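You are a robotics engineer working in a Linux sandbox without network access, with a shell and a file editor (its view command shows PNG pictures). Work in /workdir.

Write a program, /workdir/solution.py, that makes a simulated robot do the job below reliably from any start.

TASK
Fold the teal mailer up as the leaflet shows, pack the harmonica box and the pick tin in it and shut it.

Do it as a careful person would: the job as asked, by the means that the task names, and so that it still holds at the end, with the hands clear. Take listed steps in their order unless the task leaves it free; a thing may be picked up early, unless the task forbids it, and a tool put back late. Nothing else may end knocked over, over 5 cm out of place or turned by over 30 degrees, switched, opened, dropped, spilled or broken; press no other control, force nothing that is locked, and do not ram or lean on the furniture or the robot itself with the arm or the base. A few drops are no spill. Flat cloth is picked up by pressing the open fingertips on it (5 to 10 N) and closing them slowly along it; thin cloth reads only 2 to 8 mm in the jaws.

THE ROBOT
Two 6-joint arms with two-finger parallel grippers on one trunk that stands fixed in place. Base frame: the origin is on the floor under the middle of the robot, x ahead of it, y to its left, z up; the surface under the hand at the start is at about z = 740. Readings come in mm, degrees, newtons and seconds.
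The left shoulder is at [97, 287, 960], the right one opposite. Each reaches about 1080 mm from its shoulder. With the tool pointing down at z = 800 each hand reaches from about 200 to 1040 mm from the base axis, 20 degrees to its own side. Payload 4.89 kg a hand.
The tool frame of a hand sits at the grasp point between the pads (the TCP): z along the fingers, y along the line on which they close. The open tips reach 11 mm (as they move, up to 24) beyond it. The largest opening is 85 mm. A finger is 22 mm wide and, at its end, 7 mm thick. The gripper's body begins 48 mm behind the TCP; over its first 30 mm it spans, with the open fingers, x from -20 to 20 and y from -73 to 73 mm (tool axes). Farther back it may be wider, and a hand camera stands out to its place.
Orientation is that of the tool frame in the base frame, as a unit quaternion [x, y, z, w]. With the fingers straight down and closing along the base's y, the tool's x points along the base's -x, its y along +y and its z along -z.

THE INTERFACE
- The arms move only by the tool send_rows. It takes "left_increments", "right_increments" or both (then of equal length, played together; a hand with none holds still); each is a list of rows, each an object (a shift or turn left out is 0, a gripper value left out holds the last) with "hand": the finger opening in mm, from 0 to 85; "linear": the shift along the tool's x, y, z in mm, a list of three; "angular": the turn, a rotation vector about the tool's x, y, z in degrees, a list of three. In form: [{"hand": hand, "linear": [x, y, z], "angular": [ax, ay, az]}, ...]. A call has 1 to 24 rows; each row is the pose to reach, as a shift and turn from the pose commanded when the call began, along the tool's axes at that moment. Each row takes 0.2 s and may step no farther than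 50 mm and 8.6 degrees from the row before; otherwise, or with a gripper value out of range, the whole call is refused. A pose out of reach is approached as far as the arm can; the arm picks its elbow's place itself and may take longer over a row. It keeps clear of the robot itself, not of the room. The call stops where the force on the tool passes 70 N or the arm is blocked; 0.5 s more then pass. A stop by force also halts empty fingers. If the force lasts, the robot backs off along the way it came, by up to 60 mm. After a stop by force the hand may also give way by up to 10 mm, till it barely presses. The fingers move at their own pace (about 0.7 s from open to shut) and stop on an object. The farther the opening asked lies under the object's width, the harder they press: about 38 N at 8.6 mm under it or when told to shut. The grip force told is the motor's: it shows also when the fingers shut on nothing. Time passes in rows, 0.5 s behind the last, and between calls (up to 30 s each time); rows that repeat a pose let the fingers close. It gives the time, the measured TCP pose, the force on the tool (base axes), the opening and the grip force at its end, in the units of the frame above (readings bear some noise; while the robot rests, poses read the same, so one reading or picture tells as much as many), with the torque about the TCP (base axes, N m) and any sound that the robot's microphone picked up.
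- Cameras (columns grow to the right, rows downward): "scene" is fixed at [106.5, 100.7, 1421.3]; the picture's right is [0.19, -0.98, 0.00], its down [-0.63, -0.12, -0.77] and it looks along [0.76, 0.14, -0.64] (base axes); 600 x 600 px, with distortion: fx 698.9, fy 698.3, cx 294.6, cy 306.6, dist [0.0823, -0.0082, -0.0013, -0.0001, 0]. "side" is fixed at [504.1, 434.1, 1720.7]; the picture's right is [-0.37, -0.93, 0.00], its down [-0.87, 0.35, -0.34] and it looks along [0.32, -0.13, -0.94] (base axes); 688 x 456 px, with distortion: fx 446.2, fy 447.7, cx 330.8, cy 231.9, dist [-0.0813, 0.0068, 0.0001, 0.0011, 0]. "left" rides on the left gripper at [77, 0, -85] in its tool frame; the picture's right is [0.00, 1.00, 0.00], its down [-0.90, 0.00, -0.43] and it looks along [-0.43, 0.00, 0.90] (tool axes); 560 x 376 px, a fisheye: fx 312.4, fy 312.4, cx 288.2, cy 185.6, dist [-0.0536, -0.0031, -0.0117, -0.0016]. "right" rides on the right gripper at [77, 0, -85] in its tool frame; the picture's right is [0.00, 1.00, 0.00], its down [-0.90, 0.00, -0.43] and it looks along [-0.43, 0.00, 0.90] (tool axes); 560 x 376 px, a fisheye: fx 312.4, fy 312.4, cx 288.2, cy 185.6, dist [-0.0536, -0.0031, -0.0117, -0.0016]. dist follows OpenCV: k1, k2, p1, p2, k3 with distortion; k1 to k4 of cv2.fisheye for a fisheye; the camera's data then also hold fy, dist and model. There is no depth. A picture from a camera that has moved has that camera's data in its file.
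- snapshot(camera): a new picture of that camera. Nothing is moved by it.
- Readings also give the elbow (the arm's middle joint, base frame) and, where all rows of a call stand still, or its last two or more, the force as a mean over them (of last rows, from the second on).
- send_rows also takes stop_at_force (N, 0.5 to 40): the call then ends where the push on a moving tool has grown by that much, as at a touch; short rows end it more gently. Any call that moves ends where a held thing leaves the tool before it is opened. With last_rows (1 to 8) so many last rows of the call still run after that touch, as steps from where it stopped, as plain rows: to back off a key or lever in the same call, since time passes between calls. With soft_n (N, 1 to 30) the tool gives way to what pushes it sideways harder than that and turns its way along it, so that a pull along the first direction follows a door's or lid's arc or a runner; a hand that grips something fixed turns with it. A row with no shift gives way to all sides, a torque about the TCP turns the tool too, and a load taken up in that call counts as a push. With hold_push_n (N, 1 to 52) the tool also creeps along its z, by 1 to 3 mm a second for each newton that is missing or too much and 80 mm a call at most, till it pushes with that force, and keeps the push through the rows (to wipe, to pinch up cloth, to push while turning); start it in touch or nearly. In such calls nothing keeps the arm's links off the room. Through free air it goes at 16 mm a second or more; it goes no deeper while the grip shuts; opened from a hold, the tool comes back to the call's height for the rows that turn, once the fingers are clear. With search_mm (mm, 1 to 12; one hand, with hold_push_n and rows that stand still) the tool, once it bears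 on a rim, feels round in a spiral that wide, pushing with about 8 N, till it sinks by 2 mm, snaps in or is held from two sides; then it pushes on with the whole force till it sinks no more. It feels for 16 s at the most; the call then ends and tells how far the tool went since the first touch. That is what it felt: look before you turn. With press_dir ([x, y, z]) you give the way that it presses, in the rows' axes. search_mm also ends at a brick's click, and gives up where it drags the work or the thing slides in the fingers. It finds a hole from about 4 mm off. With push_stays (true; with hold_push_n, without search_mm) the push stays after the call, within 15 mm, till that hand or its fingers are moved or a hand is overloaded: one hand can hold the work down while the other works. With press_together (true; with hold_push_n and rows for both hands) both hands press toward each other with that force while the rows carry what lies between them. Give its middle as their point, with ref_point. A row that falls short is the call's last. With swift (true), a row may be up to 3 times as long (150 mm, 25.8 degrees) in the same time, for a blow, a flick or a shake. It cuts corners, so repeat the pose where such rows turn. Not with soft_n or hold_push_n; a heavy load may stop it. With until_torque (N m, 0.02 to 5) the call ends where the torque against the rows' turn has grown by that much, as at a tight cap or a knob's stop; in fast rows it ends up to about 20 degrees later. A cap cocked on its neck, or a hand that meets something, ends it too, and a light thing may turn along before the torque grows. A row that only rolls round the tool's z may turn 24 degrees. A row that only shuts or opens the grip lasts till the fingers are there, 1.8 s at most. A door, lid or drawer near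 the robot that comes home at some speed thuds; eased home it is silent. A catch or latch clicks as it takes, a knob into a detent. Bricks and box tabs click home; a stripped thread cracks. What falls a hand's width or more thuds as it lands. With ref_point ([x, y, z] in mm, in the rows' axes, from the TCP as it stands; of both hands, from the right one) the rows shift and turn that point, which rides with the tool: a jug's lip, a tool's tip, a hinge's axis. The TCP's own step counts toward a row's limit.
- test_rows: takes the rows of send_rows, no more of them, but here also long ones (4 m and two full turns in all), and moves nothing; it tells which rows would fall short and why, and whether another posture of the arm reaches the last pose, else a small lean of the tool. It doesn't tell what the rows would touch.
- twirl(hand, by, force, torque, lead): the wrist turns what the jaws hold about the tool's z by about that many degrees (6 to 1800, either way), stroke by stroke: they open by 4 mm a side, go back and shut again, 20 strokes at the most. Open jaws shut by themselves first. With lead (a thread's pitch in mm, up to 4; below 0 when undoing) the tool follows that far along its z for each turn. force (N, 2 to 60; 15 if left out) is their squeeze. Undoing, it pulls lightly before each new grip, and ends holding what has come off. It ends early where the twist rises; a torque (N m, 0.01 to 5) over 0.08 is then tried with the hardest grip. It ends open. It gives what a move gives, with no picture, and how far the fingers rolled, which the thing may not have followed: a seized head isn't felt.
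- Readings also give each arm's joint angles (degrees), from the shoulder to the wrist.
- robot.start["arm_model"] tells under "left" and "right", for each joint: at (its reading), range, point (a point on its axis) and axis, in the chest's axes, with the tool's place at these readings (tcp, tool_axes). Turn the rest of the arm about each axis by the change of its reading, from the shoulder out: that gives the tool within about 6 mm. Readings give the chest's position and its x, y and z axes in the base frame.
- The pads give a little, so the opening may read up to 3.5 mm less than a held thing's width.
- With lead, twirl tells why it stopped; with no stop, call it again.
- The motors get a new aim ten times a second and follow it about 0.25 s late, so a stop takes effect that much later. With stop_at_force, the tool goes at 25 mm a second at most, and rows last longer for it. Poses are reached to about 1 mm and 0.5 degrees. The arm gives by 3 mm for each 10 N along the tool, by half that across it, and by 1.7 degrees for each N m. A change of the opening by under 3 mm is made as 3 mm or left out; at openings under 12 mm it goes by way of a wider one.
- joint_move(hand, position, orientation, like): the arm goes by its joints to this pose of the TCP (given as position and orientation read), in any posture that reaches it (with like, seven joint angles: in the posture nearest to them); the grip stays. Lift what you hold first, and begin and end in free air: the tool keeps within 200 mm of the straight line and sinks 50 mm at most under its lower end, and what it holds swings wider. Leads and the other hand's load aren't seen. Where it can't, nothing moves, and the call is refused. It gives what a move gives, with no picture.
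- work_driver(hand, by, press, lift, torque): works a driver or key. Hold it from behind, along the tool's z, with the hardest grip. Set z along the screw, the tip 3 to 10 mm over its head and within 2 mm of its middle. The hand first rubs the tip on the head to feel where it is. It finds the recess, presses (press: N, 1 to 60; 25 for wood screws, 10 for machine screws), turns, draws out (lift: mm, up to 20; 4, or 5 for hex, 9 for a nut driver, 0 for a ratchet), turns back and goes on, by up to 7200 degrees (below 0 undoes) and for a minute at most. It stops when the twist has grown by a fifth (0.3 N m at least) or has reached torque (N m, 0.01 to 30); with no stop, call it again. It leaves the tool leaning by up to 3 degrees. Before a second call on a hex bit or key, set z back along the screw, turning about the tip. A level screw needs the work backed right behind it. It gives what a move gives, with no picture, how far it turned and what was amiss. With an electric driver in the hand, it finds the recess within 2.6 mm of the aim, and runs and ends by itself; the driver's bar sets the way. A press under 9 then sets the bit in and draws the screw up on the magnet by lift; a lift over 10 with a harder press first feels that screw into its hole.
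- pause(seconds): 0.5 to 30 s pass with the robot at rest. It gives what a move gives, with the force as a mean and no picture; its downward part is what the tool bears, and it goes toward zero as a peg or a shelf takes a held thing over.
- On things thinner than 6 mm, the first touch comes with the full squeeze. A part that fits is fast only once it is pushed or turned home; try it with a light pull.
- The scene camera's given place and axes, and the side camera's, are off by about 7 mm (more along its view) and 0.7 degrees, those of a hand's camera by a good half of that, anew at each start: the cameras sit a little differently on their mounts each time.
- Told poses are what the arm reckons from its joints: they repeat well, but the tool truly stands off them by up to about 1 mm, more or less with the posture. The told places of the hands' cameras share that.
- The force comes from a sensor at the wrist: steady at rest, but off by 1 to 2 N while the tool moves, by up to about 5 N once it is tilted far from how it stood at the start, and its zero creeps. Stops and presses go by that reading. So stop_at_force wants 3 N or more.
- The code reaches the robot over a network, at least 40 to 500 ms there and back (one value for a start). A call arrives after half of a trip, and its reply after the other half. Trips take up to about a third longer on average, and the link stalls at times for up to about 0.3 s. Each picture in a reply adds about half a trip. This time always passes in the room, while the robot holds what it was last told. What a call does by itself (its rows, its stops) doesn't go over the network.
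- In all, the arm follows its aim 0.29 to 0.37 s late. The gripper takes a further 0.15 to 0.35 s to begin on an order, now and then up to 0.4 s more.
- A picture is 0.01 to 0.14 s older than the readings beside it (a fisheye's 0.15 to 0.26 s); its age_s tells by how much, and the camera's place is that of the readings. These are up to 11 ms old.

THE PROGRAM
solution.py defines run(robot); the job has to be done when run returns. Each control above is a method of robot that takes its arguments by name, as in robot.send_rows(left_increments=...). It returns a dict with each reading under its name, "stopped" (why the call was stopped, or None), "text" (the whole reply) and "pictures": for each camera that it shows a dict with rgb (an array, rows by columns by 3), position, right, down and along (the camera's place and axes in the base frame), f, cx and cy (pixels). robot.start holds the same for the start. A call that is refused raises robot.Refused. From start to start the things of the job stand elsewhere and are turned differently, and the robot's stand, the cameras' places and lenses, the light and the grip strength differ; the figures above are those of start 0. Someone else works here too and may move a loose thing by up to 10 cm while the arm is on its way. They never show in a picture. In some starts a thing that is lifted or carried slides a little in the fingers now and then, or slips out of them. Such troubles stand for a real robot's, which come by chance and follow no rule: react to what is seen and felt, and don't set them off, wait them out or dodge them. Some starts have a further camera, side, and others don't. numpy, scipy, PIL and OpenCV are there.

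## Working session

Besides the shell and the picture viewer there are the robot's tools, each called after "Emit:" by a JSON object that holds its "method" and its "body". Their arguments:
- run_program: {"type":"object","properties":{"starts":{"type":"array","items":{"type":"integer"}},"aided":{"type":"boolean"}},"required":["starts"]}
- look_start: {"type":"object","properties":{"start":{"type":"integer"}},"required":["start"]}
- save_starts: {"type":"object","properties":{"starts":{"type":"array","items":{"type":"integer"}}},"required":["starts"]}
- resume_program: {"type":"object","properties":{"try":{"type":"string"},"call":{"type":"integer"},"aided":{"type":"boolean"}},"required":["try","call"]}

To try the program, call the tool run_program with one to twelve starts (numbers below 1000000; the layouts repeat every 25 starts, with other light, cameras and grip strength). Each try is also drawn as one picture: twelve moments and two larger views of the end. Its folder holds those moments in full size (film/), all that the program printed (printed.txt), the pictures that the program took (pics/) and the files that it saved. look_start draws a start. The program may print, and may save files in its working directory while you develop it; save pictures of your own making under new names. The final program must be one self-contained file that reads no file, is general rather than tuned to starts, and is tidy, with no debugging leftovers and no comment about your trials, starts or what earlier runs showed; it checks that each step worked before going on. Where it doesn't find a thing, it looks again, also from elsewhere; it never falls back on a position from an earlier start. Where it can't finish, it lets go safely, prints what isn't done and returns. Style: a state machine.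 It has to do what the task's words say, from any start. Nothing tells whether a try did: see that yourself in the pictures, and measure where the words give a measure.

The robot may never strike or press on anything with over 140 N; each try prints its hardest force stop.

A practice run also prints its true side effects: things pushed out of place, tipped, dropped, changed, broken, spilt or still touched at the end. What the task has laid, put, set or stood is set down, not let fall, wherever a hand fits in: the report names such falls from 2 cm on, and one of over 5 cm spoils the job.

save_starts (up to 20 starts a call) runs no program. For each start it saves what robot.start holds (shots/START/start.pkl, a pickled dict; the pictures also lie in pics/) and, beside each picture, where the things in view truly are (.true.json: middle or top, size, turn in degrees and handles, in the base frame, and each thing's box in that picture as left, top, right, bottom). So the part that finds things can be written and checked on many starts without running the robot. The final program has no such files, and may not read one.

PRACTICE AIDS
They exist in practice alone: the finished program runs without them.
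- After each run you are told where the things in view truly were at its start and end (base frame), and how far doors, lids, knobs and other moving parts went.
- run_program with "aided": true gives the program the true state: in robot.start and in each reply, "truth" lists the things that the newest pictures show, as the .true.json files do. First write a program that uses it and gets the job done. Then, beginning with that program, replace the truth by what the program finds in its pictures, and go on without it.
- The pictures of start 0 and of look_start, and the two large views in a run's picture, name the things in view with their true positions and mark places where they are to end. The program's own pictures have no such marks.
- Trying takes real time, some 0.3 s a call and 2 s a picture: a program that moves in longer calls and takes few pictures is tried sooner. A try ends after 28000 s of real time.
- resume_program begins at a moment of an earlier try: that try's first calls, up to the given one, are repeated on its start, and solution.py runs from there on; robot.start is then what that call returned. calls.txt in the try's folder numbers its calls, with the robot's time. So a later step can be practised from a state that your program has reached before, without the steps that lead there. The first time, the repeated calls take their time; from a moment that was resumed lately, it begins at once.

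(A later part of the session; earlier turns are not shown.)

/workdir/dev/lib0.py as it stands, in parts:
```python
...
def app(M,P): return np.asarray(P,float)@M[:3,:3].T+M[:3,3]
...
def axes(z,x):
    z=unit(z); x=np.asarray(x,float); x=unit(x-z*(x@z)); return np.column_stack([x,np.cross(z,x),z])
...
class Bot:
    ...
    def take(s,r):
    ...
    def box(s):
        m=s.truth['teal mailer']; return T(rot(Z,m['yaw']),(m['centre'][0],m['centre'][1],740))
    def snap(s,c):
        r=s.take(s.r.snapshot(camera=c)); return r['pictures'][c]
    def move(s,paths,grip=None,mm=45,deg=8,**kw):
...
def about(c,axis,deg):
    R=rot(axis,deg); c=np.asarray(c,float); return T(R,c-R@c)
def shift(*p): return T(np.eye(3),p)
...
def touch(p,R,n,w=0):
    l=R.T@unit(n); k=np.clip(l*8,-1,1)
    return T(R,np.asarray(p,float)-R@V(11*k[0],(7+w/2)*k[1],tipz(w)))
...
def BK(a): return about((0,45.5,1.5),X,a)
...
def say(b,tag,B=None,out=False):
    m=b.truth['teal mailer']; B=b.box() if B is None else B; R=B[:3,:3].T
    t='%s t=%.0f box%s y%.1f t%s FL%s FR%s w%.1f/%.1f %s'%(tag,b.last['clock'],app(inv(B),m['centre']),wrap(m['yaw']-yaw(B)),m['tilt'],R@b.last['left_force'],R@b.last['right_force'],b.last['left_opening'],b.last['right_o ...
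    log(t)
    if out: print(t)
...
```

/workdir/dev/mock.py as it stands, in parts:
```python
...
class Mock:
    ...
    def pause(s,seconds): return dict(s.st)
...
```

Emit:
{"method": "resume_program", "body": {"try": "016_start2", "call": 82, "aided": true}}

```text
start 2: the program ran to its end; ended at 213 s after 44 calls; force stops 0; side effects: none; picture: runs/018_start2/film.png
truly, at the start (base frame, mm): teal mailer middle [767.0, 331.0, 741.0], turned -128.0 degrees; harmonica box middle [1040.0, 521.0, 750.0], turned 9.0 degrees; teal mailer inside top [770.0, 329.0, 743.0], turned -128.0 degrees; pick tin middle [592.0, 90.0, 748.0], turned 23.0 degrees; yellow patch plug middle [654.0, -68.0, 747.0], turned -43.0 degrees; yellow patch plug middle [682.0, -96.0, 747.0], turned -43.0 degrees; yellow patch lead middle [581.0, -169.0, 743.0]; blue patch plug middle [710.0, -124.0, 747.0], turned -43.0 degrees; teal mailer right inner wall middle [655.0, 189.0, 741.0], turned to -0.0 degrees (shut 90.0, open 0.0); blue patch plug middle [739.0, -152.0, 747.0], turned -43.0 degrees; blue patch lead middle [637.0, -225.0, 743.0]; teal mailer right wall top middle [676.0, 215.0, 741.0], turned to -0.0 degrees (shut 90.0, open 0.0); purple patch plug middle [767.0, -181.0, 747.0], turned -43.0 degrees; teal mailer right outer wall middle [697.0, 242.0, 741.0], turned to -0.0 degrees (shut 90.0, open 0.0); teal mailer right front ear middle [647.0, 299.0, 741.0], turned to -0.0 degrees (shut 90.0, open 0.0); teal mailer right back ear middle [764.0, 207.0, 741.0], turned to 0.0 degrees (shut 90.0, open 0.0)
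truly, at the end (base frame, mm): teal mailer middle [623.0, 214.0, 741.0], turned -86.0 degrees; harmonica box middle [1040.0, 521.0, 750.0], turned 9.0 degrees; pick tin middle [477.0, -81.0, 748.0], turned 45.0 degrees; teal mailer right lid wing middle [626.0, 143.0, 809.0], turned to 93.6 degrees (shut 90.0, open 0.0); teal mailer right wall top middle [628.0, 134.0, 803.0], turned to 82.2 degrees (shut 90.0, open 0.0); teal mailer tuck flap middle [589.0, 212.0, 827.0], turned to 105.1 degrees (shut 90.0, open 0.0); teal mailer lid middle [633.0, 215.0, 828.0], turned to 56.4 degrees (shut 90.0, open 0.0); teal mailer right outer wall middle [628.0, 131.0, 772.0], turned to 89.6 degrees (shut 90.0, open 0.0); teal mailer left lid wing middle [617.0, 286.0, 809.0], turned to 89.1 degrees (shut 90.0, open 0.0); teal mailer left wall top middle [618.0, 294.0, 803.0], turned to 85.1 degrees (shut 90.0, open 0.0); teal mailer front wall middle [577.0, 211.0, 772.0], turned to 88.9 degrees (shut 90.0, open 0.0); teal mailer back wall middle [669.0, 217.0, 772.0], turned to 88.9 degrees (shut 90.0, open 0.0); teal mailer left inner wall middle [618.0, 290.0, 773.0], turned to 94.2 degrees (shut 90.0, open 0.0); teal mailer left outer wall middle [618.0, 297.0, 772.0], turned to 89.5 degrees (shut 90.0, open 0.0); yellow patch plug middle [653.0, -65.0, 747.0], turned -46.0 degrees; yellow patch plug middle [682.0, -96.0, 747.0], turned -45.0 degrees
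truly, parts that move: teal mailer right inner wall turns from 90 (shut) to 0 (open) degrees: -0 at the start, -0 to 98.2 on the way, 97.1 at the end; teal mailer right wall top turns from 90 (shut) to 0 (open) degrees: -0 at the start, -0 to 82.2 on the way, 82.2 at the end; teal mailer right outer wall turns from 90 (shut) to 0 (open) degrees: -0 at the start, -0 to 89.6 on the way, 89.6 at the end; teal mailer right front ear turns from 90 (shut) to 0 (open) degrees: -0 at the start, -0 to -0 on the way, -0 at the end; teal mailer right back ear turns from 90 (shut) to 0 (open) degrees: 0 at the start, 0 to 0 on the way, 0 at the end; teal mailer front wall turns from 90 (shut) to 0 (open) degrees: 90.5 at the start, 88.9 to 90.5 on the way, 88.9 at the end; teal mailer tuck flap turns from 90 (shut) to 0 (open) degrees: 55.6 at the start, 55.4 to 154.6 on the way, 105.1 at the end; teal mailer back wall turns from 90 (shut) to 0 (open) degrees: 91 at the start, 86.9 to 91.3 on the way, 88.9 at the end
  2. ] y0.0 t0 FL[ 0.4 -1.7  0.3] FR[ 0.4  1.7 -0.3] w43.9/3.1 llw=140 l=-1 tf=56
wing 0 t=156 box[0.2 1.  2. ] y0.0 t0 FL[ 0.9 -1.7  3.3] FR[-0.8  1.6  0.1] w7.2/2.9 llw=172 tf=55
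tuck t=165 box[1.3 1.8 2. ] y1.0 t1 FL[0.8 1.  2.6] FR[-0.7 -4.3  3.3] w7.2/0.0 llw=172 l=0 tf=155
tuck free t=170 box[1.3 1.8 2. ] y1.0 t0 FL[ 0.8 -2.1  3.1] FR[-1.2 -0.4 -0.6] w7.2/0.0 llw=172 l=-0 tf=89
wing rolled t=177 box[1.5 2.8 2. ] y3.0 t1 FL[ 0.2 -2.2  2.8] FR[0.2 1.  1.1] w7.2/44.4 llw=172 l=1 rlw=134 tf=89
stopped: stopped in row 2 (right hand): the held thing left the tool; the comma []
wing 0 t=181 box[4.6 3.3 4. ] y5.0 t3 FL[ 0.6 -1.8  1.9] FR[-0.1  1.7  1.8] w7.2/28.1 llw=172 l=4 rlw=145 tf=89
stopped: stopped in row 1 (right hand): the held thing left the tool; the comma []
wing free t=184 box[-17.6   3.8   7. ] y-4.0 t3 FL[ 0.7 -1.3 -0.1] FR[-0.7  2.4  0.6] w43.9/5.5 llw=89 rlw=172 tf=89
wing free t=188 box[-21.6   4.4   1. ] y-5.0 t0 FL[ 0.3 -1.8  0.5] FR[-0.6  2.4  0.6] w43.9/43.7 llw=89 rlw=97 tf=89
held t=194 box[-0.  0.  1.] y0.0 t0 FL[-0.5 -0.4 -0.7] FR[-0.2 -0.5  8. ] w78.0/40.1 llw=89 rlw=97 tf=89
lid 32 t=196 box[-1.2 -2.9  2. ] y2.0 t0 FL[-2.2  3.   2.3] FR[-1.3 -0.   7.6] w79.2/40.3 llw=89 l=24 rlw=97 tf=89
lid 42 t=198 box[-1.2 -2.9  1. ] y2.0 t0 FL[-1.7  1.1  3.8] FR[-1.2 -0.   7.9] w79.2/40.3 llw=89 l=34 rlw=97 tf=89
v39 t=201 box[ -0. -15.   1.] y3.0 t0 FL[-0.5  6.3  8.8] FR[ 0.2 -1.3  7.6] w49.9/40.8 llw=89 l=12 rlw=94 tf=121
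stopped: stopped in row 6 (left hand): the held thing left the tool; the comman []
lid 63 t=203 box[ -0.1 -16.    1. ] y2.0 t0 FL[-1.3 -2.7  4.3] FR[-0.6  1.3  1.4] w39.1/40.1 llw=89 l=47 rlw=94 tf=133
loose t=204 box[ -0.1 -16.    1. ] y2.0 t0 FL[-1.2 -2.3  5.2] FR[-0.4  0.9  1.6] w52.3/39.6 llw=89 l=49 rlw=94 tf=120
stopped: stopped in row 3 (left hand): the held thing left the tool; the comman []
lid 91 t=206 box[ -0.2 -17.    2. ] y2.0 t0 FL[-0.3 -0.5  1.4] FR[-0.8  0.9  0.3] w51.6/39.6 llw=89 l=52 rlw=94 tf=114
off t=207 box[ -0.3 -18.    1. ] y1.0 t0 FL[ 0.5 -0.8 -0.6] FR[-0.9  1.   0.5] w51.1/39.6 llw=89 l=26 rlw=94 tf=100
stopped: stopped in row 4 (left hand): the held thing left the tool; the comman []
pressed t=209 box[  1.  -14.1   7. ] y0.0 t6 FL[ -0.7 -11.3  29.1] FR[-0.8  1.3  0.1] w25.7/39.6 llw=89 l=92 rlw=94 tf=106
stopped: stopped in row 3 (left hand): the held thing left the tool; the comman []
end t=213 box[-0.1 -1.   1. ] y0.0 t0 FL[ 0.7 -0.5 -0.7] FR[-0.6  0.9  0.4] w0.0/39.6 llw=89 l=56 rlw=94 tf=105
```

View /workdir/runs/018_start2/film.png

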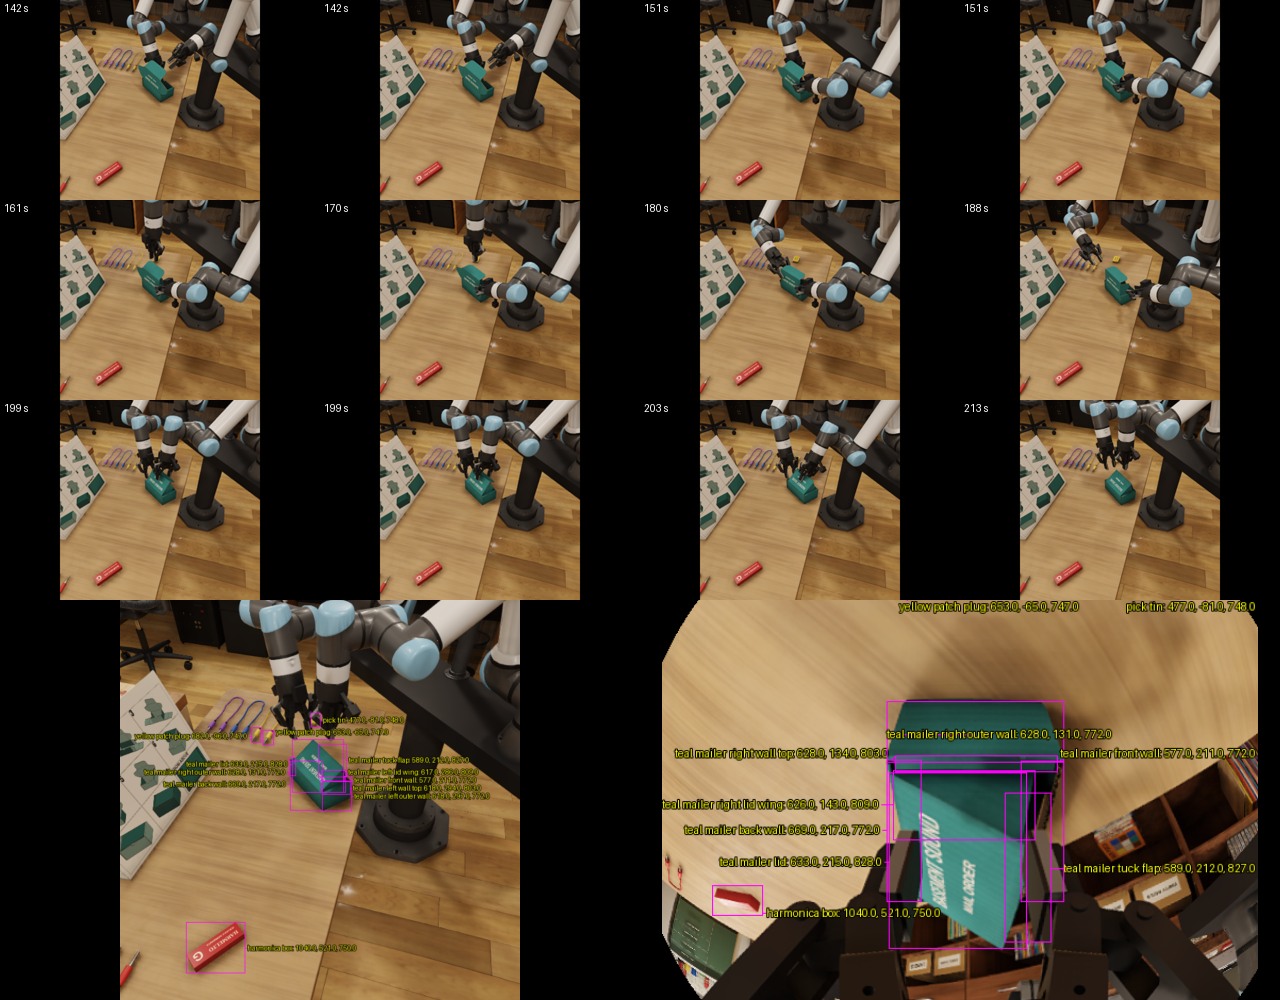

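```bash
cd /workdir; cat runs/018_start2/log.txt; ls runs/018_start2 runs/018_start2/film runs/018_start2/pics; tail -46 runs/018_start2/calls.txt | cut -c1-150
```

```text
held t=147 box[0.2 1.  2. ] y0.0 t1 FL[ 1.  -0.6  0.6] FR[-0.7  1.1  0.3] w40.1/2.9 l=1 tf=56
behind wing t=149 box[0.2 1.  2. ] y0.0 t1 FL[ 1.2 -0.7  0.4] FR[-0.9  0.9  0.8] w43.9/2.9 llw=1 l=1
wing rolled t=151 box[0.2 1.  2. ] y0.0 t0 FL[ 0.4 -1.7  0.3] FR[ 0.4  1.7 -0.3] w43.9/3.1 llw=140 l=-1 tf=56
wing 28 t=153 box[0.2 1.  2. ] y0.0 t0 FL[ 1.2 -0.8  1.2] FR[-0.1  0.8 -0.2] w28.8/2.9 llw=140 tf=55
wing 14 t=154 box[0.2 1.  2. ] y0.0 t0 FL[ 0.7 -1.7  0.4] FR[-0.4  0.7  0. ] w14.9/2.9 llw=158 tf=55
wing 0 t=156 box[0.2 1.  2. ] y0.0 t0 FL[ 0.9 -1.7  3.3] FR[-0.8  1.6  0.1] w7.2/2.9 llw=172 tf=55
R over t=161 box[1.1 0.8 2. ] y0.0 t0 FL[ 2.7 -2.   3.6] FR[ 0.  -0.5 -0.1] w7.2/30.0 llw=172 l=-1 tf=55
tuck t=165 box[1.3 1.8 2. ] y1.0 t1 FL[0.8 1.  2.6] FR[-0.7 -4.3  3.3] w7.2/0.0 llw=172 l=0 tf=155
tuck free t=170 box[1.3 1.8 2. ] y1.0 t0 FL[ 0.8 -2.1  3.1] FR[-1.2 -0.4 -0.6] w7.2/0.0 llw=172 l=-0 tf=89
over t=174 box[1.3 1.8 2. ] y1.0 t0 FL[-0.4 -2.1  3.6] FR[-1.3  1.5  0.5] w7.2/0.0 llw=172 l=-1 tf=89
behind wing t=175 box[-3.6  2.6  1. ] y1.0 t0 FL[-11.4  -2.4   2. ] FR[16.1  3.5  7.4] w7.2/45.6 llw=172 l=-1 rlw=-4 tf=89
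wing rolled t=177 box[1.5 2.8 2. ] y3.0 t1 FL[ 0.2 -2.2  2.8] FR[0.2 1.  1.1] w7.2/44.4 llw=172 l=1 rlw=134 tf=89
wing 28 t=179 box[3.7 4.5 2. ] y4.0 t1 FL[ 2.5 -1.4  2.6] FR[-4.6  1.2  6.4] w7.2/44.9 llw=172 l=1 rlw=128 tf=89
wing 14 t=180 box[ 7.1 -0.1  8. ] y7.0 t8 FL[ 4.1 -0.1  1.3] FR[-7.5  0.4 14.5] w7.2/44.9 llw=172 l=9 rlw=131 tf=89
wing 0 t=181 box[4.6 3.3 4. ] y5.0 t3 FL[ 0.6 -1.8  1.9] FR[-0.1  1.7  1.8] w7.2/28.1 llw=172 l=4 rlw=145 tf=89
wing free t=184 box[-17.6   3.8   7. ] y-4.0 t3 FL[ 0.7 -1.3 -0.1] FR[-0.7  2.4  0.6] w43.9/5.5 llw=89 rlw=172 tf=89
wing free t=188 box[-21.6   4.4   1. ] y-5.0 t0 FL[ 0.3 -1.8  0.5] FR[-0.6  2.4  0.6] w43.9/43.7 llw=89 rlw=97 tf=89
above t=192 box[-0.  0.  1.] y0.0 t0 FL[ 0.8  0.5 -0.1] FR[-0.6  0.9  0.4] w78.0/39.6 llw=89 rlw=97 tf=89
held t=194 box[-0.  0.  1.] y0.0 t0 FL[-0.5 -0.4 -0.7] FR[-0.2 -0.5  8. ] w78.0/40.1 llw=89 rlw=97 tf=89
lid 32 t=196 box[-1.2 -2.9  2. ] y2.0 t0 FL[-2.2  3.   2.3] FR[-1.3 -0.   7.6] w79.2/40.3 llw=89 l=24 rlw=97 tf=89
lid 42 t=198 box[-1.2 -2.9  1. ] y2.0 t0 FL[-1.7  1.1  3.8] FR[-1.2 -0.   7.9] w79.2/40.3 llw=89 l=34 rlw=97 tf=89
v65 t=199 box[-1.2 -2.9  1. ] y2.0 t0 FL[-0.4  1.2  2.9] FR[-1.3 -0.   7.9] w66.5/40.3 llw=89 l=34 rlw=97 tf=90
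v52 t=200 box[-0.5 -7.   1. ] y3.0 t0 FL[-0.5  4.8  6.4] FR[-1.   0.3  7.4] w59.3/40.3 llw=89 l=24 rlw=97 tf=104
v39 t=201 box[ -0. -15.   1.] y3.0 t0 FL[-0.5  6.3  8.8] FR[ 0.2 -1.3  7.6] w49.9/40.8 llw=89 l=12 rlw=94 tf=121
lid 63 t=203 box[ -0.1 -16.    1. ] y2.0 t0 FL[-1.3 -2.7  4.3] FR[-0.6  1.3  1.4] w39.1/40.1 llw=89 l=47 rlw=94 tf=133
loose t=204 box[ -0.1 -16.    1. ] y2.0 t0 FL[-1.2 -2.3  5.2] FR[-0.4  0.9  1.6] w52.3/39.6 llw=89 l=49 rlw=94 tf=120
lid 91 t=206 box[ -0.2 -17.    2. ] y2.0 t0 FL[-0.3 -0.5  1.4] FR[-0.8  0.9  0.3] w51.6/39.6 llw=89 l=52 rlw=94 tf=114
off t=207 box[ -0.3 -18.    1. ] y1.0 t0 FL[ 0.5 -0.8 -0.6] FR[-0.9  1.   0.5] w51.1/39.6 llw=89 l=26 rlw=94 tf=100
pressed t=209 box[  1.  -14.1   7. ] y0.0 t6 FL[ -0.7 -11.3  29.1] FR[-0.8  1.3  0.1] w25.7/39.6 llw=89 l=92 rlw=94 tf=106
end t=213 box[-0.1 -1.   1. ] y0.0 t0 FL[ 0.7 -0.5 -0.7] FR[-0.6  0.9  0.4] w0.0/39.6 llw=89 l=56 rlw=94 tf=105
runs/018_start2:
calls.txt
film
film.png
log.txt
pics
printed.txt
solution.py

runs/018_start2/film:
00_142s.png
01_142s.png
02_151s.png
03_151s.png
04_161s.png
05_170s.png
06_180s.png
07_188s.png
08_199s.png
09_199s.png
10_203s.png
11_213s.png

runs/018_start2/pics:
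109_scene.json
109_scene.png
140_scene.json
140_scene.png
150_scene.json
150_scene.png
158_left.json
158_left.png
81 141.7 s send_rows
82 141.8 s snapshot
83 143.3 s send_rows
84 146.0 s send_rows
85 147.4 s send_rows
86 148.9 s send_rows
87 151.2 s send_rows
88 152.8 s send_rows
89 153.9 s send_rows
90 155.6 s send_rows
91 157.0 s send_rows
92 160.9 s send_rows
93 162.4 s send_rows
94 164.8 s send_rows
95 168.4 s pause
96 170.3 s send_rows
97 173.6 s send_rows
98 175.0 s send_rows
99 177.3 s send_rows
100 179.0 s send_rows
101 180.1 s send_rows
102 181.3 s send_rows
103 182.0 s send_rows
104 183.1 s send_rows
105 184.4 s send_rows
106 186.1 s send_rows
107 187.1 s send_rows
108 188.4 s send_rows
109 188.4 s snapshot
110 192.2 s send_rows
111 194.5 s send_rows
112 196.4 s send_rows
113 197.5 s send_rows
114 198.6 s send_rows
115 199.7 s send_rows
116 200.8 s send_rows
117 203.1 s send_rows
118 203.2 s snapshot
119 204.3 s send_rows
120 205.7 s send_rows
121 206.6 s send_rows
122 207.8 s send_rows
123 209.0 s send_rows
124 210.2 s send_rows
125 212.8 s pause
126 212.8 s snapshot
```

```bash
cd /workdir; python3 -c "
from PIL import Image
ims=[Image.open('runs/018_start2/film/%s.png'%n) for n in ('07_188s','09_199s','10_203s','11_213s')]
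print(ims[0].size)
W=Image.new('RGB',(1600,800))
for i,im in enumerate(ims):
    w,h=im.size
    W.paste(im.crop((int(w*.33),int(h*.25),int(w*.66),int(h*.58))).resize((400,400),Image.LANCZOS),(400*i,0))
for i,n in enumerate(('109_scene','140_scene','150_scene')):
    im=Image.open('runs/018_start2/pics/%s.png'%n)
    W.paste(im.crop((100,250,400,550)).resize((400,400),Image.LANCZOS),(400*i,400))
W.save('tmp/v.png')"; cat runs/018_start2/printed.txt | head -60; ls tmp
```

```text
(640, 400)
held t=147 box[0.2 1.  2. ] y0.0 t1 FL[ 1.  -0.6  0.6] FR[-0.7  1.1  0.3] w40.1/2.9 l=1 tf=56
wing rolled t=151 box[0.2 1.  2. ] y0.0 t0 FL[ 0.4 -1.7  0.3] FR[ 0.4  1.7 -0.3] w43.9/3.1 llw=140 l=-1 tf=56
wing 0 t=156 box[0.2 1.  2. ] y0.0 t0 FL[ 0.9 -1.7  3.3] FR[-0.8  1.6  0.1] w7.2/2.9 llw=172 tf=55
tuck t=165 box[1.3 1.8 2. ] y1.0 t1 FL[0.8 1.  2.6] FR[-0.7 -4.3  3.3] w7.2/0.0 llw=172 l=0 tf=155
tuck free t=170 box[1.3 1.8 2. ] y1.0 t0 FL[ 0.8 -2.1  3.1] FR[-1.2 -0.4 -0.6] w7.2/0.0 llw=172 l=-0 tf=89
wing rolled t=177 box[1.5 2.8 2. ] y3.0 t1 FL[ 0.2 -2.2  2.8] FR[0.2 1.  1.1] w7.2/44.4 llw=172 l=1 rlw=134 tf=89
stopped: stopped in row 2 (right hand): the held thing left the tool; the comma []
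wing 0 t=181 box[4.6 3.3 4. ] y5.0 t3 FL[ 0.6 -1.8  1.9] FR[-0.1  1.7  1.8] w7.2/28.1 llw=172 l=4 rlw=145 tf=89
stopped: stopped in row 1 (right hand): the held thing left the tool; the comma []
wing free t=184 box[-17.6   3.8   7. ] y-4.0 t3 FL[ 0.7 -1.3 -0.1] FR[-0.7  2.4  0.6] w43.9/5.5 llw=89 rlw=172 tf=89
wing free t=188 box[-21.6   4.4   1. ] y-5.0 t0 FL[ 0.3 -1.8  0.5] FR[-0.6  2.4  0.6] w43.9/43.7 llw=89 rlw=97 tf=89
held t=194 box[-0.  0.  1.] y0.0 t0 FL[-0.5 -0.4 -0.7] FR[-0.2 -0.5  8. ] w78.0/40.1 llw=89 rlw=97 tf=89
lid 32 t=196 box[-1.2 -2.9  2. ] y2.0 t0 FL[-2.2  3.   2.3] FR[-1.3 -0.   7.6] w79.2/40.3 llw=89 l=24 rlw=97 tf=89
lid 42 t=198 box[-1.2 -2.9  1. ] y2.0 t0 FL[-1.7  1.1  3.8] FR[-1.2 -0.   7.9] w79.2/40.3 llw=89 l=34 rlw=97 tf=89
v39 t=201 box[ -0. -15.   1.] y3.0 t0 FL[-0.5  6.3  8.8] FR[ 0.2 -1.3  7.6] w49.9/40.8 llw=89 l=12 rlw=94 tf=121
stopped: stopped in row 6 (left hand): the held thing left the tool; the comman []
lid 63 t=203 box[ -0.1 -16.    1. ] y2.0 t0 FL[-1.3 -2.7  4.3] FR[-0.6  1.3  1.4] w39.1/40.1 llw=89 l=47 rlw=94 tf=133
loose t=204 box[ -0.1 -16.    1. ] y2.0 t0 FL[-1.2 -2.3  5.2] FR[-0.4  0.9  1.6] w52.3/39.6 llw=89 l=49 rlw=94 tf=120
stopped: stopped in row 3 (left hand): the held thing left the tool; the comman []
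lid 91 t=206 box[ -0.2 -17.    2. ] y2.0 t0 FL[-0.3 -0.5  1.4] FR[-0.8  0.9  0.3] w51.6/39.6 llw=89 l=52 rlw=94 tf=114
off t=207 box[ -0.3 -18.    1. ] y1.0 t0 FL[ 0.5 -0.8 -0.6] FR[-0.9  1.   0.5] w51.1/39.6 llw=89 l=26 rlw=94 tf=100
stopped: stopped in row 4 (left hand): the held thing left the tool; the comman []
pressed t=209 box[  1.  -14.1   7. ] y0.0 t6 FL[ -0.7 -11.3  29.1] FR[-0.8  1.3  0.1] w25.7/39.6 llw=89 l=92 rlw=94 tf=106
stopped: stopped in row 3 (left hand): the held thing left the tool; the comman []
end t=213 box[-0.1 -1.   1. ] y0.0 t0 FL[ 0.7 -0.5 -0.7] FR[-0.6  0.9  0.4] w0.0/39.6 llw=89 l=56 rlw=94 tf=105
a.png
c1.py
edge.py
fitblk.py
log.pkl
m0.png
m1.png
m2.png
o2.py
o3.py
ortho.py
parts.py
summ.py
v.png
```

View /workdir/tmp/v.png

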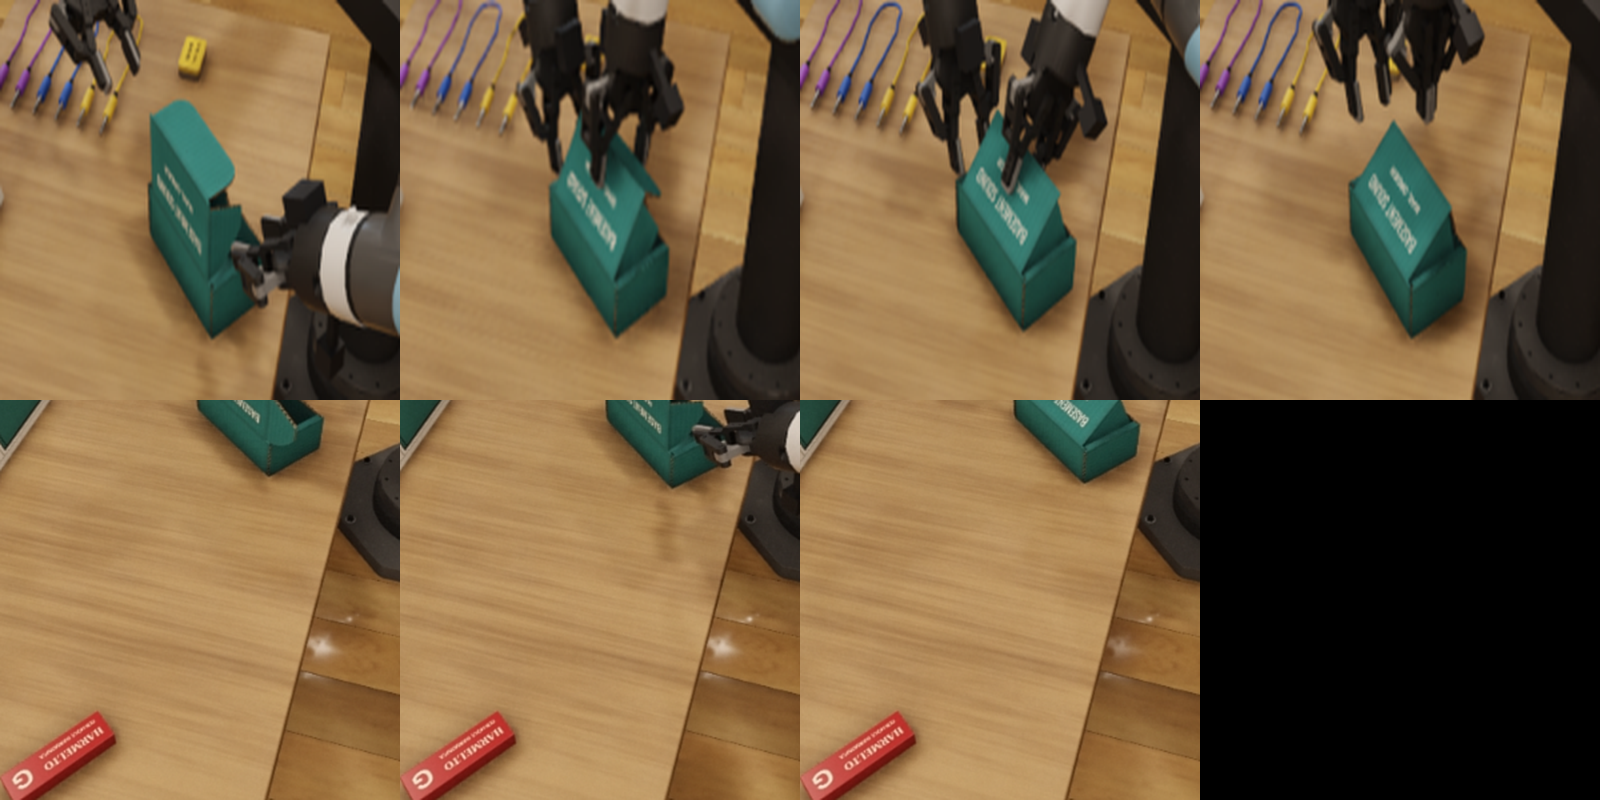

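```bash
cd /workdir
cat > dev/x7.py <<'E'
def LID(l): return BK(90)@about((0,106.4,1.5),X,l)
def run(robot):
    b=Bot(robot); b.edge=164; B=b.box()
    R=axes(-Z,-X)
    def P(l,dz=0,s=78):
        F=LID(l); return shift(0,0,dz)@B@touch(app(F,(0,106.4+s,0)),R,F[:3,2] if l<88 else -Z)
    def rel(tag):
        for l in (84,75,60,45):
            b.move({'left':[P(l)]*2}); say(b,tag+' rel %d'%l,B,True)
    b.move({'left':[P(45,30),P(45)]},{'left':0}); say(b,'start',B,True)
    b.move({'left':[P(l) for l in (55,65,75,82)]}); say(b,'82',B,True)
    for l in (86,89,91,93): b.move({'left':[P(l)]*2}); say(b,'l%d'%l,B,True)
    b.move({'left':[P(93,-4)]*2}); say(b,'hard',B,True); b.snap('scene')
    rel('A')
    b.move({'left':[P(l) for l in (55,65,75,82,88,92,92)]}); say(b,'92',B,True)
    for i in range(2): b.take(robot.pause(seconds=8)); say(b,'hold',B,True)
    rel('B')
    b.take(robot.pause(seconds=4)); say(b,'later',B,True)
    print(b.fresh['teal mailer lid']); print(b.fresh['teal mailer'])
E
cat dev/lib0.py dev/x7.py > solution.py; python3 -c "import ast;ast.parse(open('solution.py').read())"
```

```text
(no output)
```

Emit:
{"method": "resume_program", "body": {"try": "018_start2", "call": 126, "aided": true}}

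```text
start 2: the program ran to its end; ended at 253 s after 20 calls; force stops 0; side effects: none; picture: runs/019_start2/film.png
truly, at the start (base frame, mm): teal mailer middle [767.0, 331.0, 741.0], turned -128.0 degrees; harmonica box middle [1040.0, 521.0, 750.0], turned 9.0 degrees; teal mailer inside top [770.0, 329.0, 743.0], turned -128.0 degrees; pick tin middle [592.0, 90.0, 748.0], turned 23.0 degrees; yellow patch plug middle [654.0, -68.0, 747.0], turned -43.0 degrees; yellow patch plug middle [682.0, -96.0, 747.0], turned -43.0 degrees; yellow patch lead middle [581.0, -169.0, 743.0]; blue patch plug middle [710.0, -124.0, 747.0], turned -43.0 degrees; teal mailer right inner wall middle [655.0, 189.0, 741.0], turned to -0.0 degrees (shut 90.0, open 0.0); blue patch plug middle [739.0, -152.0, 747.0], turned -43.0 degrees; blue patch lead middle [637.0, -225.0, 743.0]; teal mailer right wall top middle [676.0, 215.0, 741.0], turned to -0.0 degrees (shut 90.0, open 0.0); purple patch plug middle [767.0, -181.0, 747.0], turned -43.0 degrees; teal mailer right outer wall middle [697.0, 242.0, 741.0], turned to -0.0 degrees (shut 90.0, open 0.0); teal mailer right front ear middle [647.0, 299.0, 741.0], turned to -0.0 degrees (shut 90.0, open 0.0); teal mailer right back ear middle [764.0, 207.0, 741.0], turned to 0.0 degrees (shut 90.0, open 0.0)
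truly, at the end (base frame, mm): teal mailer middle [611.0, 213.0, 741.0], turned -87.0 degrees; harmonica box middle [1040.0, 521.0, 750.0], turned 9.0 degrees; teal mailer inside top [615.0, 213.0, 743.0], turned -87.0 degrees; pick tin middle [477.0, -81.0, 748.0], turned 45.0 degrees; teal mailer lid middle [613.0, 213.0, 813.0], turned to 74.9 degrees (shut 90.0, open 0.0); teal mailer right wall top middle [616.0, 133.0, 803.0], turned to 82.2 degrees (shut 90.0, open 0.0); teal mailer right lid wing middle [612.0, 142.0, 792.0], turned to 93.6 degrees (shut 90.0, open 0.0); teal mailer tuck flap middle [569.0, 210.0, 797.0], turned to 101.7 degrees (shut 90.0, open 0.0); teal mailer left wall top middle [606.0, 293.0, 803.0], turned to 85.1 degrees (shut 90.0, open 0.0); teal mailer right outer wall middle [616.0, 130.0, 772.0], turned to 89.6 degrees (shut 90.0, open 0.0); teal mailer back wall middle [656.0, 216.0, 772.0], turned to 91.2 degrees (shut 90.0, open 0.0); teal mailer left lid wing middle [604.0, 285.0, 792.0], turned to 89.2 degrees (shut 90.0, open 0.0); teal mailer front wall middle [565.0, 210.0, 772.0], turned to 89.2 degrees (shut 90.0, open 0.0); teal mailer left inner wall middle [607.0, 289.0, 773.0], turned to 94.2 degrees (shut 90.0, open 0.0); teal mailer left outer wall middle [606.0, 296.0, 772.0], turned to 89.6 degrees (shut 90.0, open 0.0); yellow patch plug middle [653.0, -65.0, 747.0], turned -46.0 degrees
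truly, parts that move: teal mailer right inner wall turns from 90 (shut) to 0 (open) degrees: -0 at the start, -0 to 98.2 on the way, 97.1 at the end; teal mailer right wall top turns from 90 (shut) to 0 (open) degrees: -0 at the start, -0 to 82.2 on the way, 82.2 at the end; teal mailer right outer wall turns from 90 (shut) to 0 (open) degrees: -0 at the start, -0 to 89.6 on the way, 89.6 at the end; teal mailer right front ear turns from 90 (shut) to 0 (open) degrees: -0 at the start, -0 to -0 on the way, -0 at the end; teal mailer right back ear turns from 90 (shut) to 0 (open) degrees: 0 at the start, 0 to 0 on the way, 0 at the end; teal mailer front wall turns from 90 (shut) to 0 (open) degrees: 90.5 at the start, 88.9 to 90.5 on the way, 89.2 at the end; teal mailer tuck flap turns from 90 (shut) to 0 (open) degrees: 55.6 at the start, 55.4 to 154.6 on the way, 101.7 at the end; teal mailer back wall turns from 90 (shut) to 0 (open) degrees: 91 at the start, 86.9 to 91.3 on the way, 91.2 at the end
art t=214 box[0. 0. 1.] y0.0 t0 FL[ 0.1 -0.4  0.1] FR[-0.4  1.2  0.5] w0.0/39.6 llw=89 l=56 rlw=94 tf=105
82 t=215 box[0. 0. 1.] y0.0 t0 FL[-0.8 -0.   1.4] FR[-0.7  1.   0.5] w0.0/39.6 llw=89 l=81 rlw=94 tf=97
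l86 t=216 box[-0.1 -2.   1. ] y-1.0 t0 FL[-0.5  0.5  0.6] FR[-0.5  1.1  0.4] w0.0/39.6 llw=89 l=85 rlw=94 tf=94
l89 t=218 box[-0.4 -6.   1. ] y-1.0 t0 FL[0.3 0.2 0.8] FR[-0.5  1.   0.3] w0.0/39.6 llw=89 l=88 rlw=94 tf=92
l91 t=219 box[-0.4 -6.   1. ] y-1.0 t0 FL[-0.1 -0.5  0.8] FR[-0.6  1.   0.5] w0.0/39.6 llw=89 l=90 rlw=94 tf=90
l93 t=220 box[-0.4 -6.   1. ] y-1.0 t0 FL[0.1 0.4 1.6] FR[-0.7  1.2  0.4] w0.0/39.6 llw=89 l=92 rlw=94 tf=89
hard t=221 box[ 0.6 -6.1  1. ] y-1.0 t0 FL[-2.  -3.2  9.3] FR[-0.7  0.8  0.3] w0.0/39.6 llw=89 l=92 rlw=94 tf=89
A rel 84 t=222 box[-0.3 -5.   1. ] y-1.0 t0 FL[ 0.5 -0.3  0.3] FR[-0.5  0.9  0.6] w0.0/39.6 llw=89 l=82 rlw=94 tf=97
A rel 75 t=223 box[-0.3 -5.   1. ] y-1.0 t0 FL[-0.  -0.4 -1.5] FR[-0.5  0.9  0.2] w0.0/39.6 llw=89 l=73 rlw=94 tf=103
A rel 60 t=224 box[-0.3 -5.   1. ] y-1.0 t0 FL[-0.8 -0.6 -0.9] FR[-0.5  0.7  0.4] w0.0/39.6 llw=89 l=73 rlw=94 tf=103
A rel 45 t=225 box[-0.3 -5.   1. ] y-1.0 t0 FL[-0.5 -0.4 -1. ] FR[-0.4  0.7  0.6] w0.0/39.6 llw=89 l=73 rlw=94 tf=103
92 t=227 box[  0.1 -13.    1. ] y-1.0 t0 FL[ 0.  -0.9  1.8] FR[-0.5  1.   0.1] w0.0/39.6 llw=89 l=90 rlw=94 tf=90
hold t=236 box[  0.1 -13.    1. ] y-1.0 t0 FL[ 0.1 -0.6  1.5] FR[-0.4  0.9  0.3] w0.0/39.6 llw=89 l=90 rlw=94 tf=89
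hold t=244 box[  0.1 -13.    1. ] y-1.0 t0 FL[ 0.1 -0.4  1.3] FR[-0.4  0.9  0.6] w0.0/39.6 llw=89 l=90 rlw=94 tf=89
B rel 84 t=246 box[  0.2 -12.    1. ] y-1.0 t0 FL[ 0.2 -0.8 -0.8] FR[-0.5  1.2  0.3] w0.0/39.6 llw=89 l=81 rlw=94 tf=97
B rel 75 t=246 box[  0.2 -12.    1. ] y-1.0 t0 FL[-0.  -0.1 -0.9] FR[-0.5  1.   0.4] w0.0/39.6 llw=89 l=75 rlw=94 tf=102
B rel 60 t=248 box[  0.2 -12.    1. ] y-1.0 t0 FL[ 0.3 -0.6 -1.2] FR[-0.4  0.7  0.3] w0.0/39.6 llw=89 l=75 rlw=94 tf=102
B rel 45 t=249 box[  0.2 -12.    1. ] y-1.0 t0 FL[-0.6 -0.4 -0.9] FR[-0.2  1.   0.2] w0.0/39.6 llw=89 l=75 rlw=94 tf=102
later t=253 box[  0.2 -12.    1. ] y-1.0 t0 FL[-0.4 -0.4 -1.1] FR[-0.5  0.8  0. ] w0.0/39.6 llw=89 l=75 rlw=94 tf=102
{'name': 'teal mailer lid', 'centre': [613.0, 213.0, 813.0], 'moves': 'turns', 'axis': [0.06, -1.0, 0.0], 'pivot': [655.0, 215.0, 802.0], 'now': 74.9, 'shut_open': [90.0, 0.0]}
{'name': 'teal mailer', 'centre': [611.0, 213.0, 741.0], 'size': [166.0, 91.0, 3.0], 'yaw': -87.0, 'tilt': 0, 'foot_top_z': [740.0, 743.0]}
```

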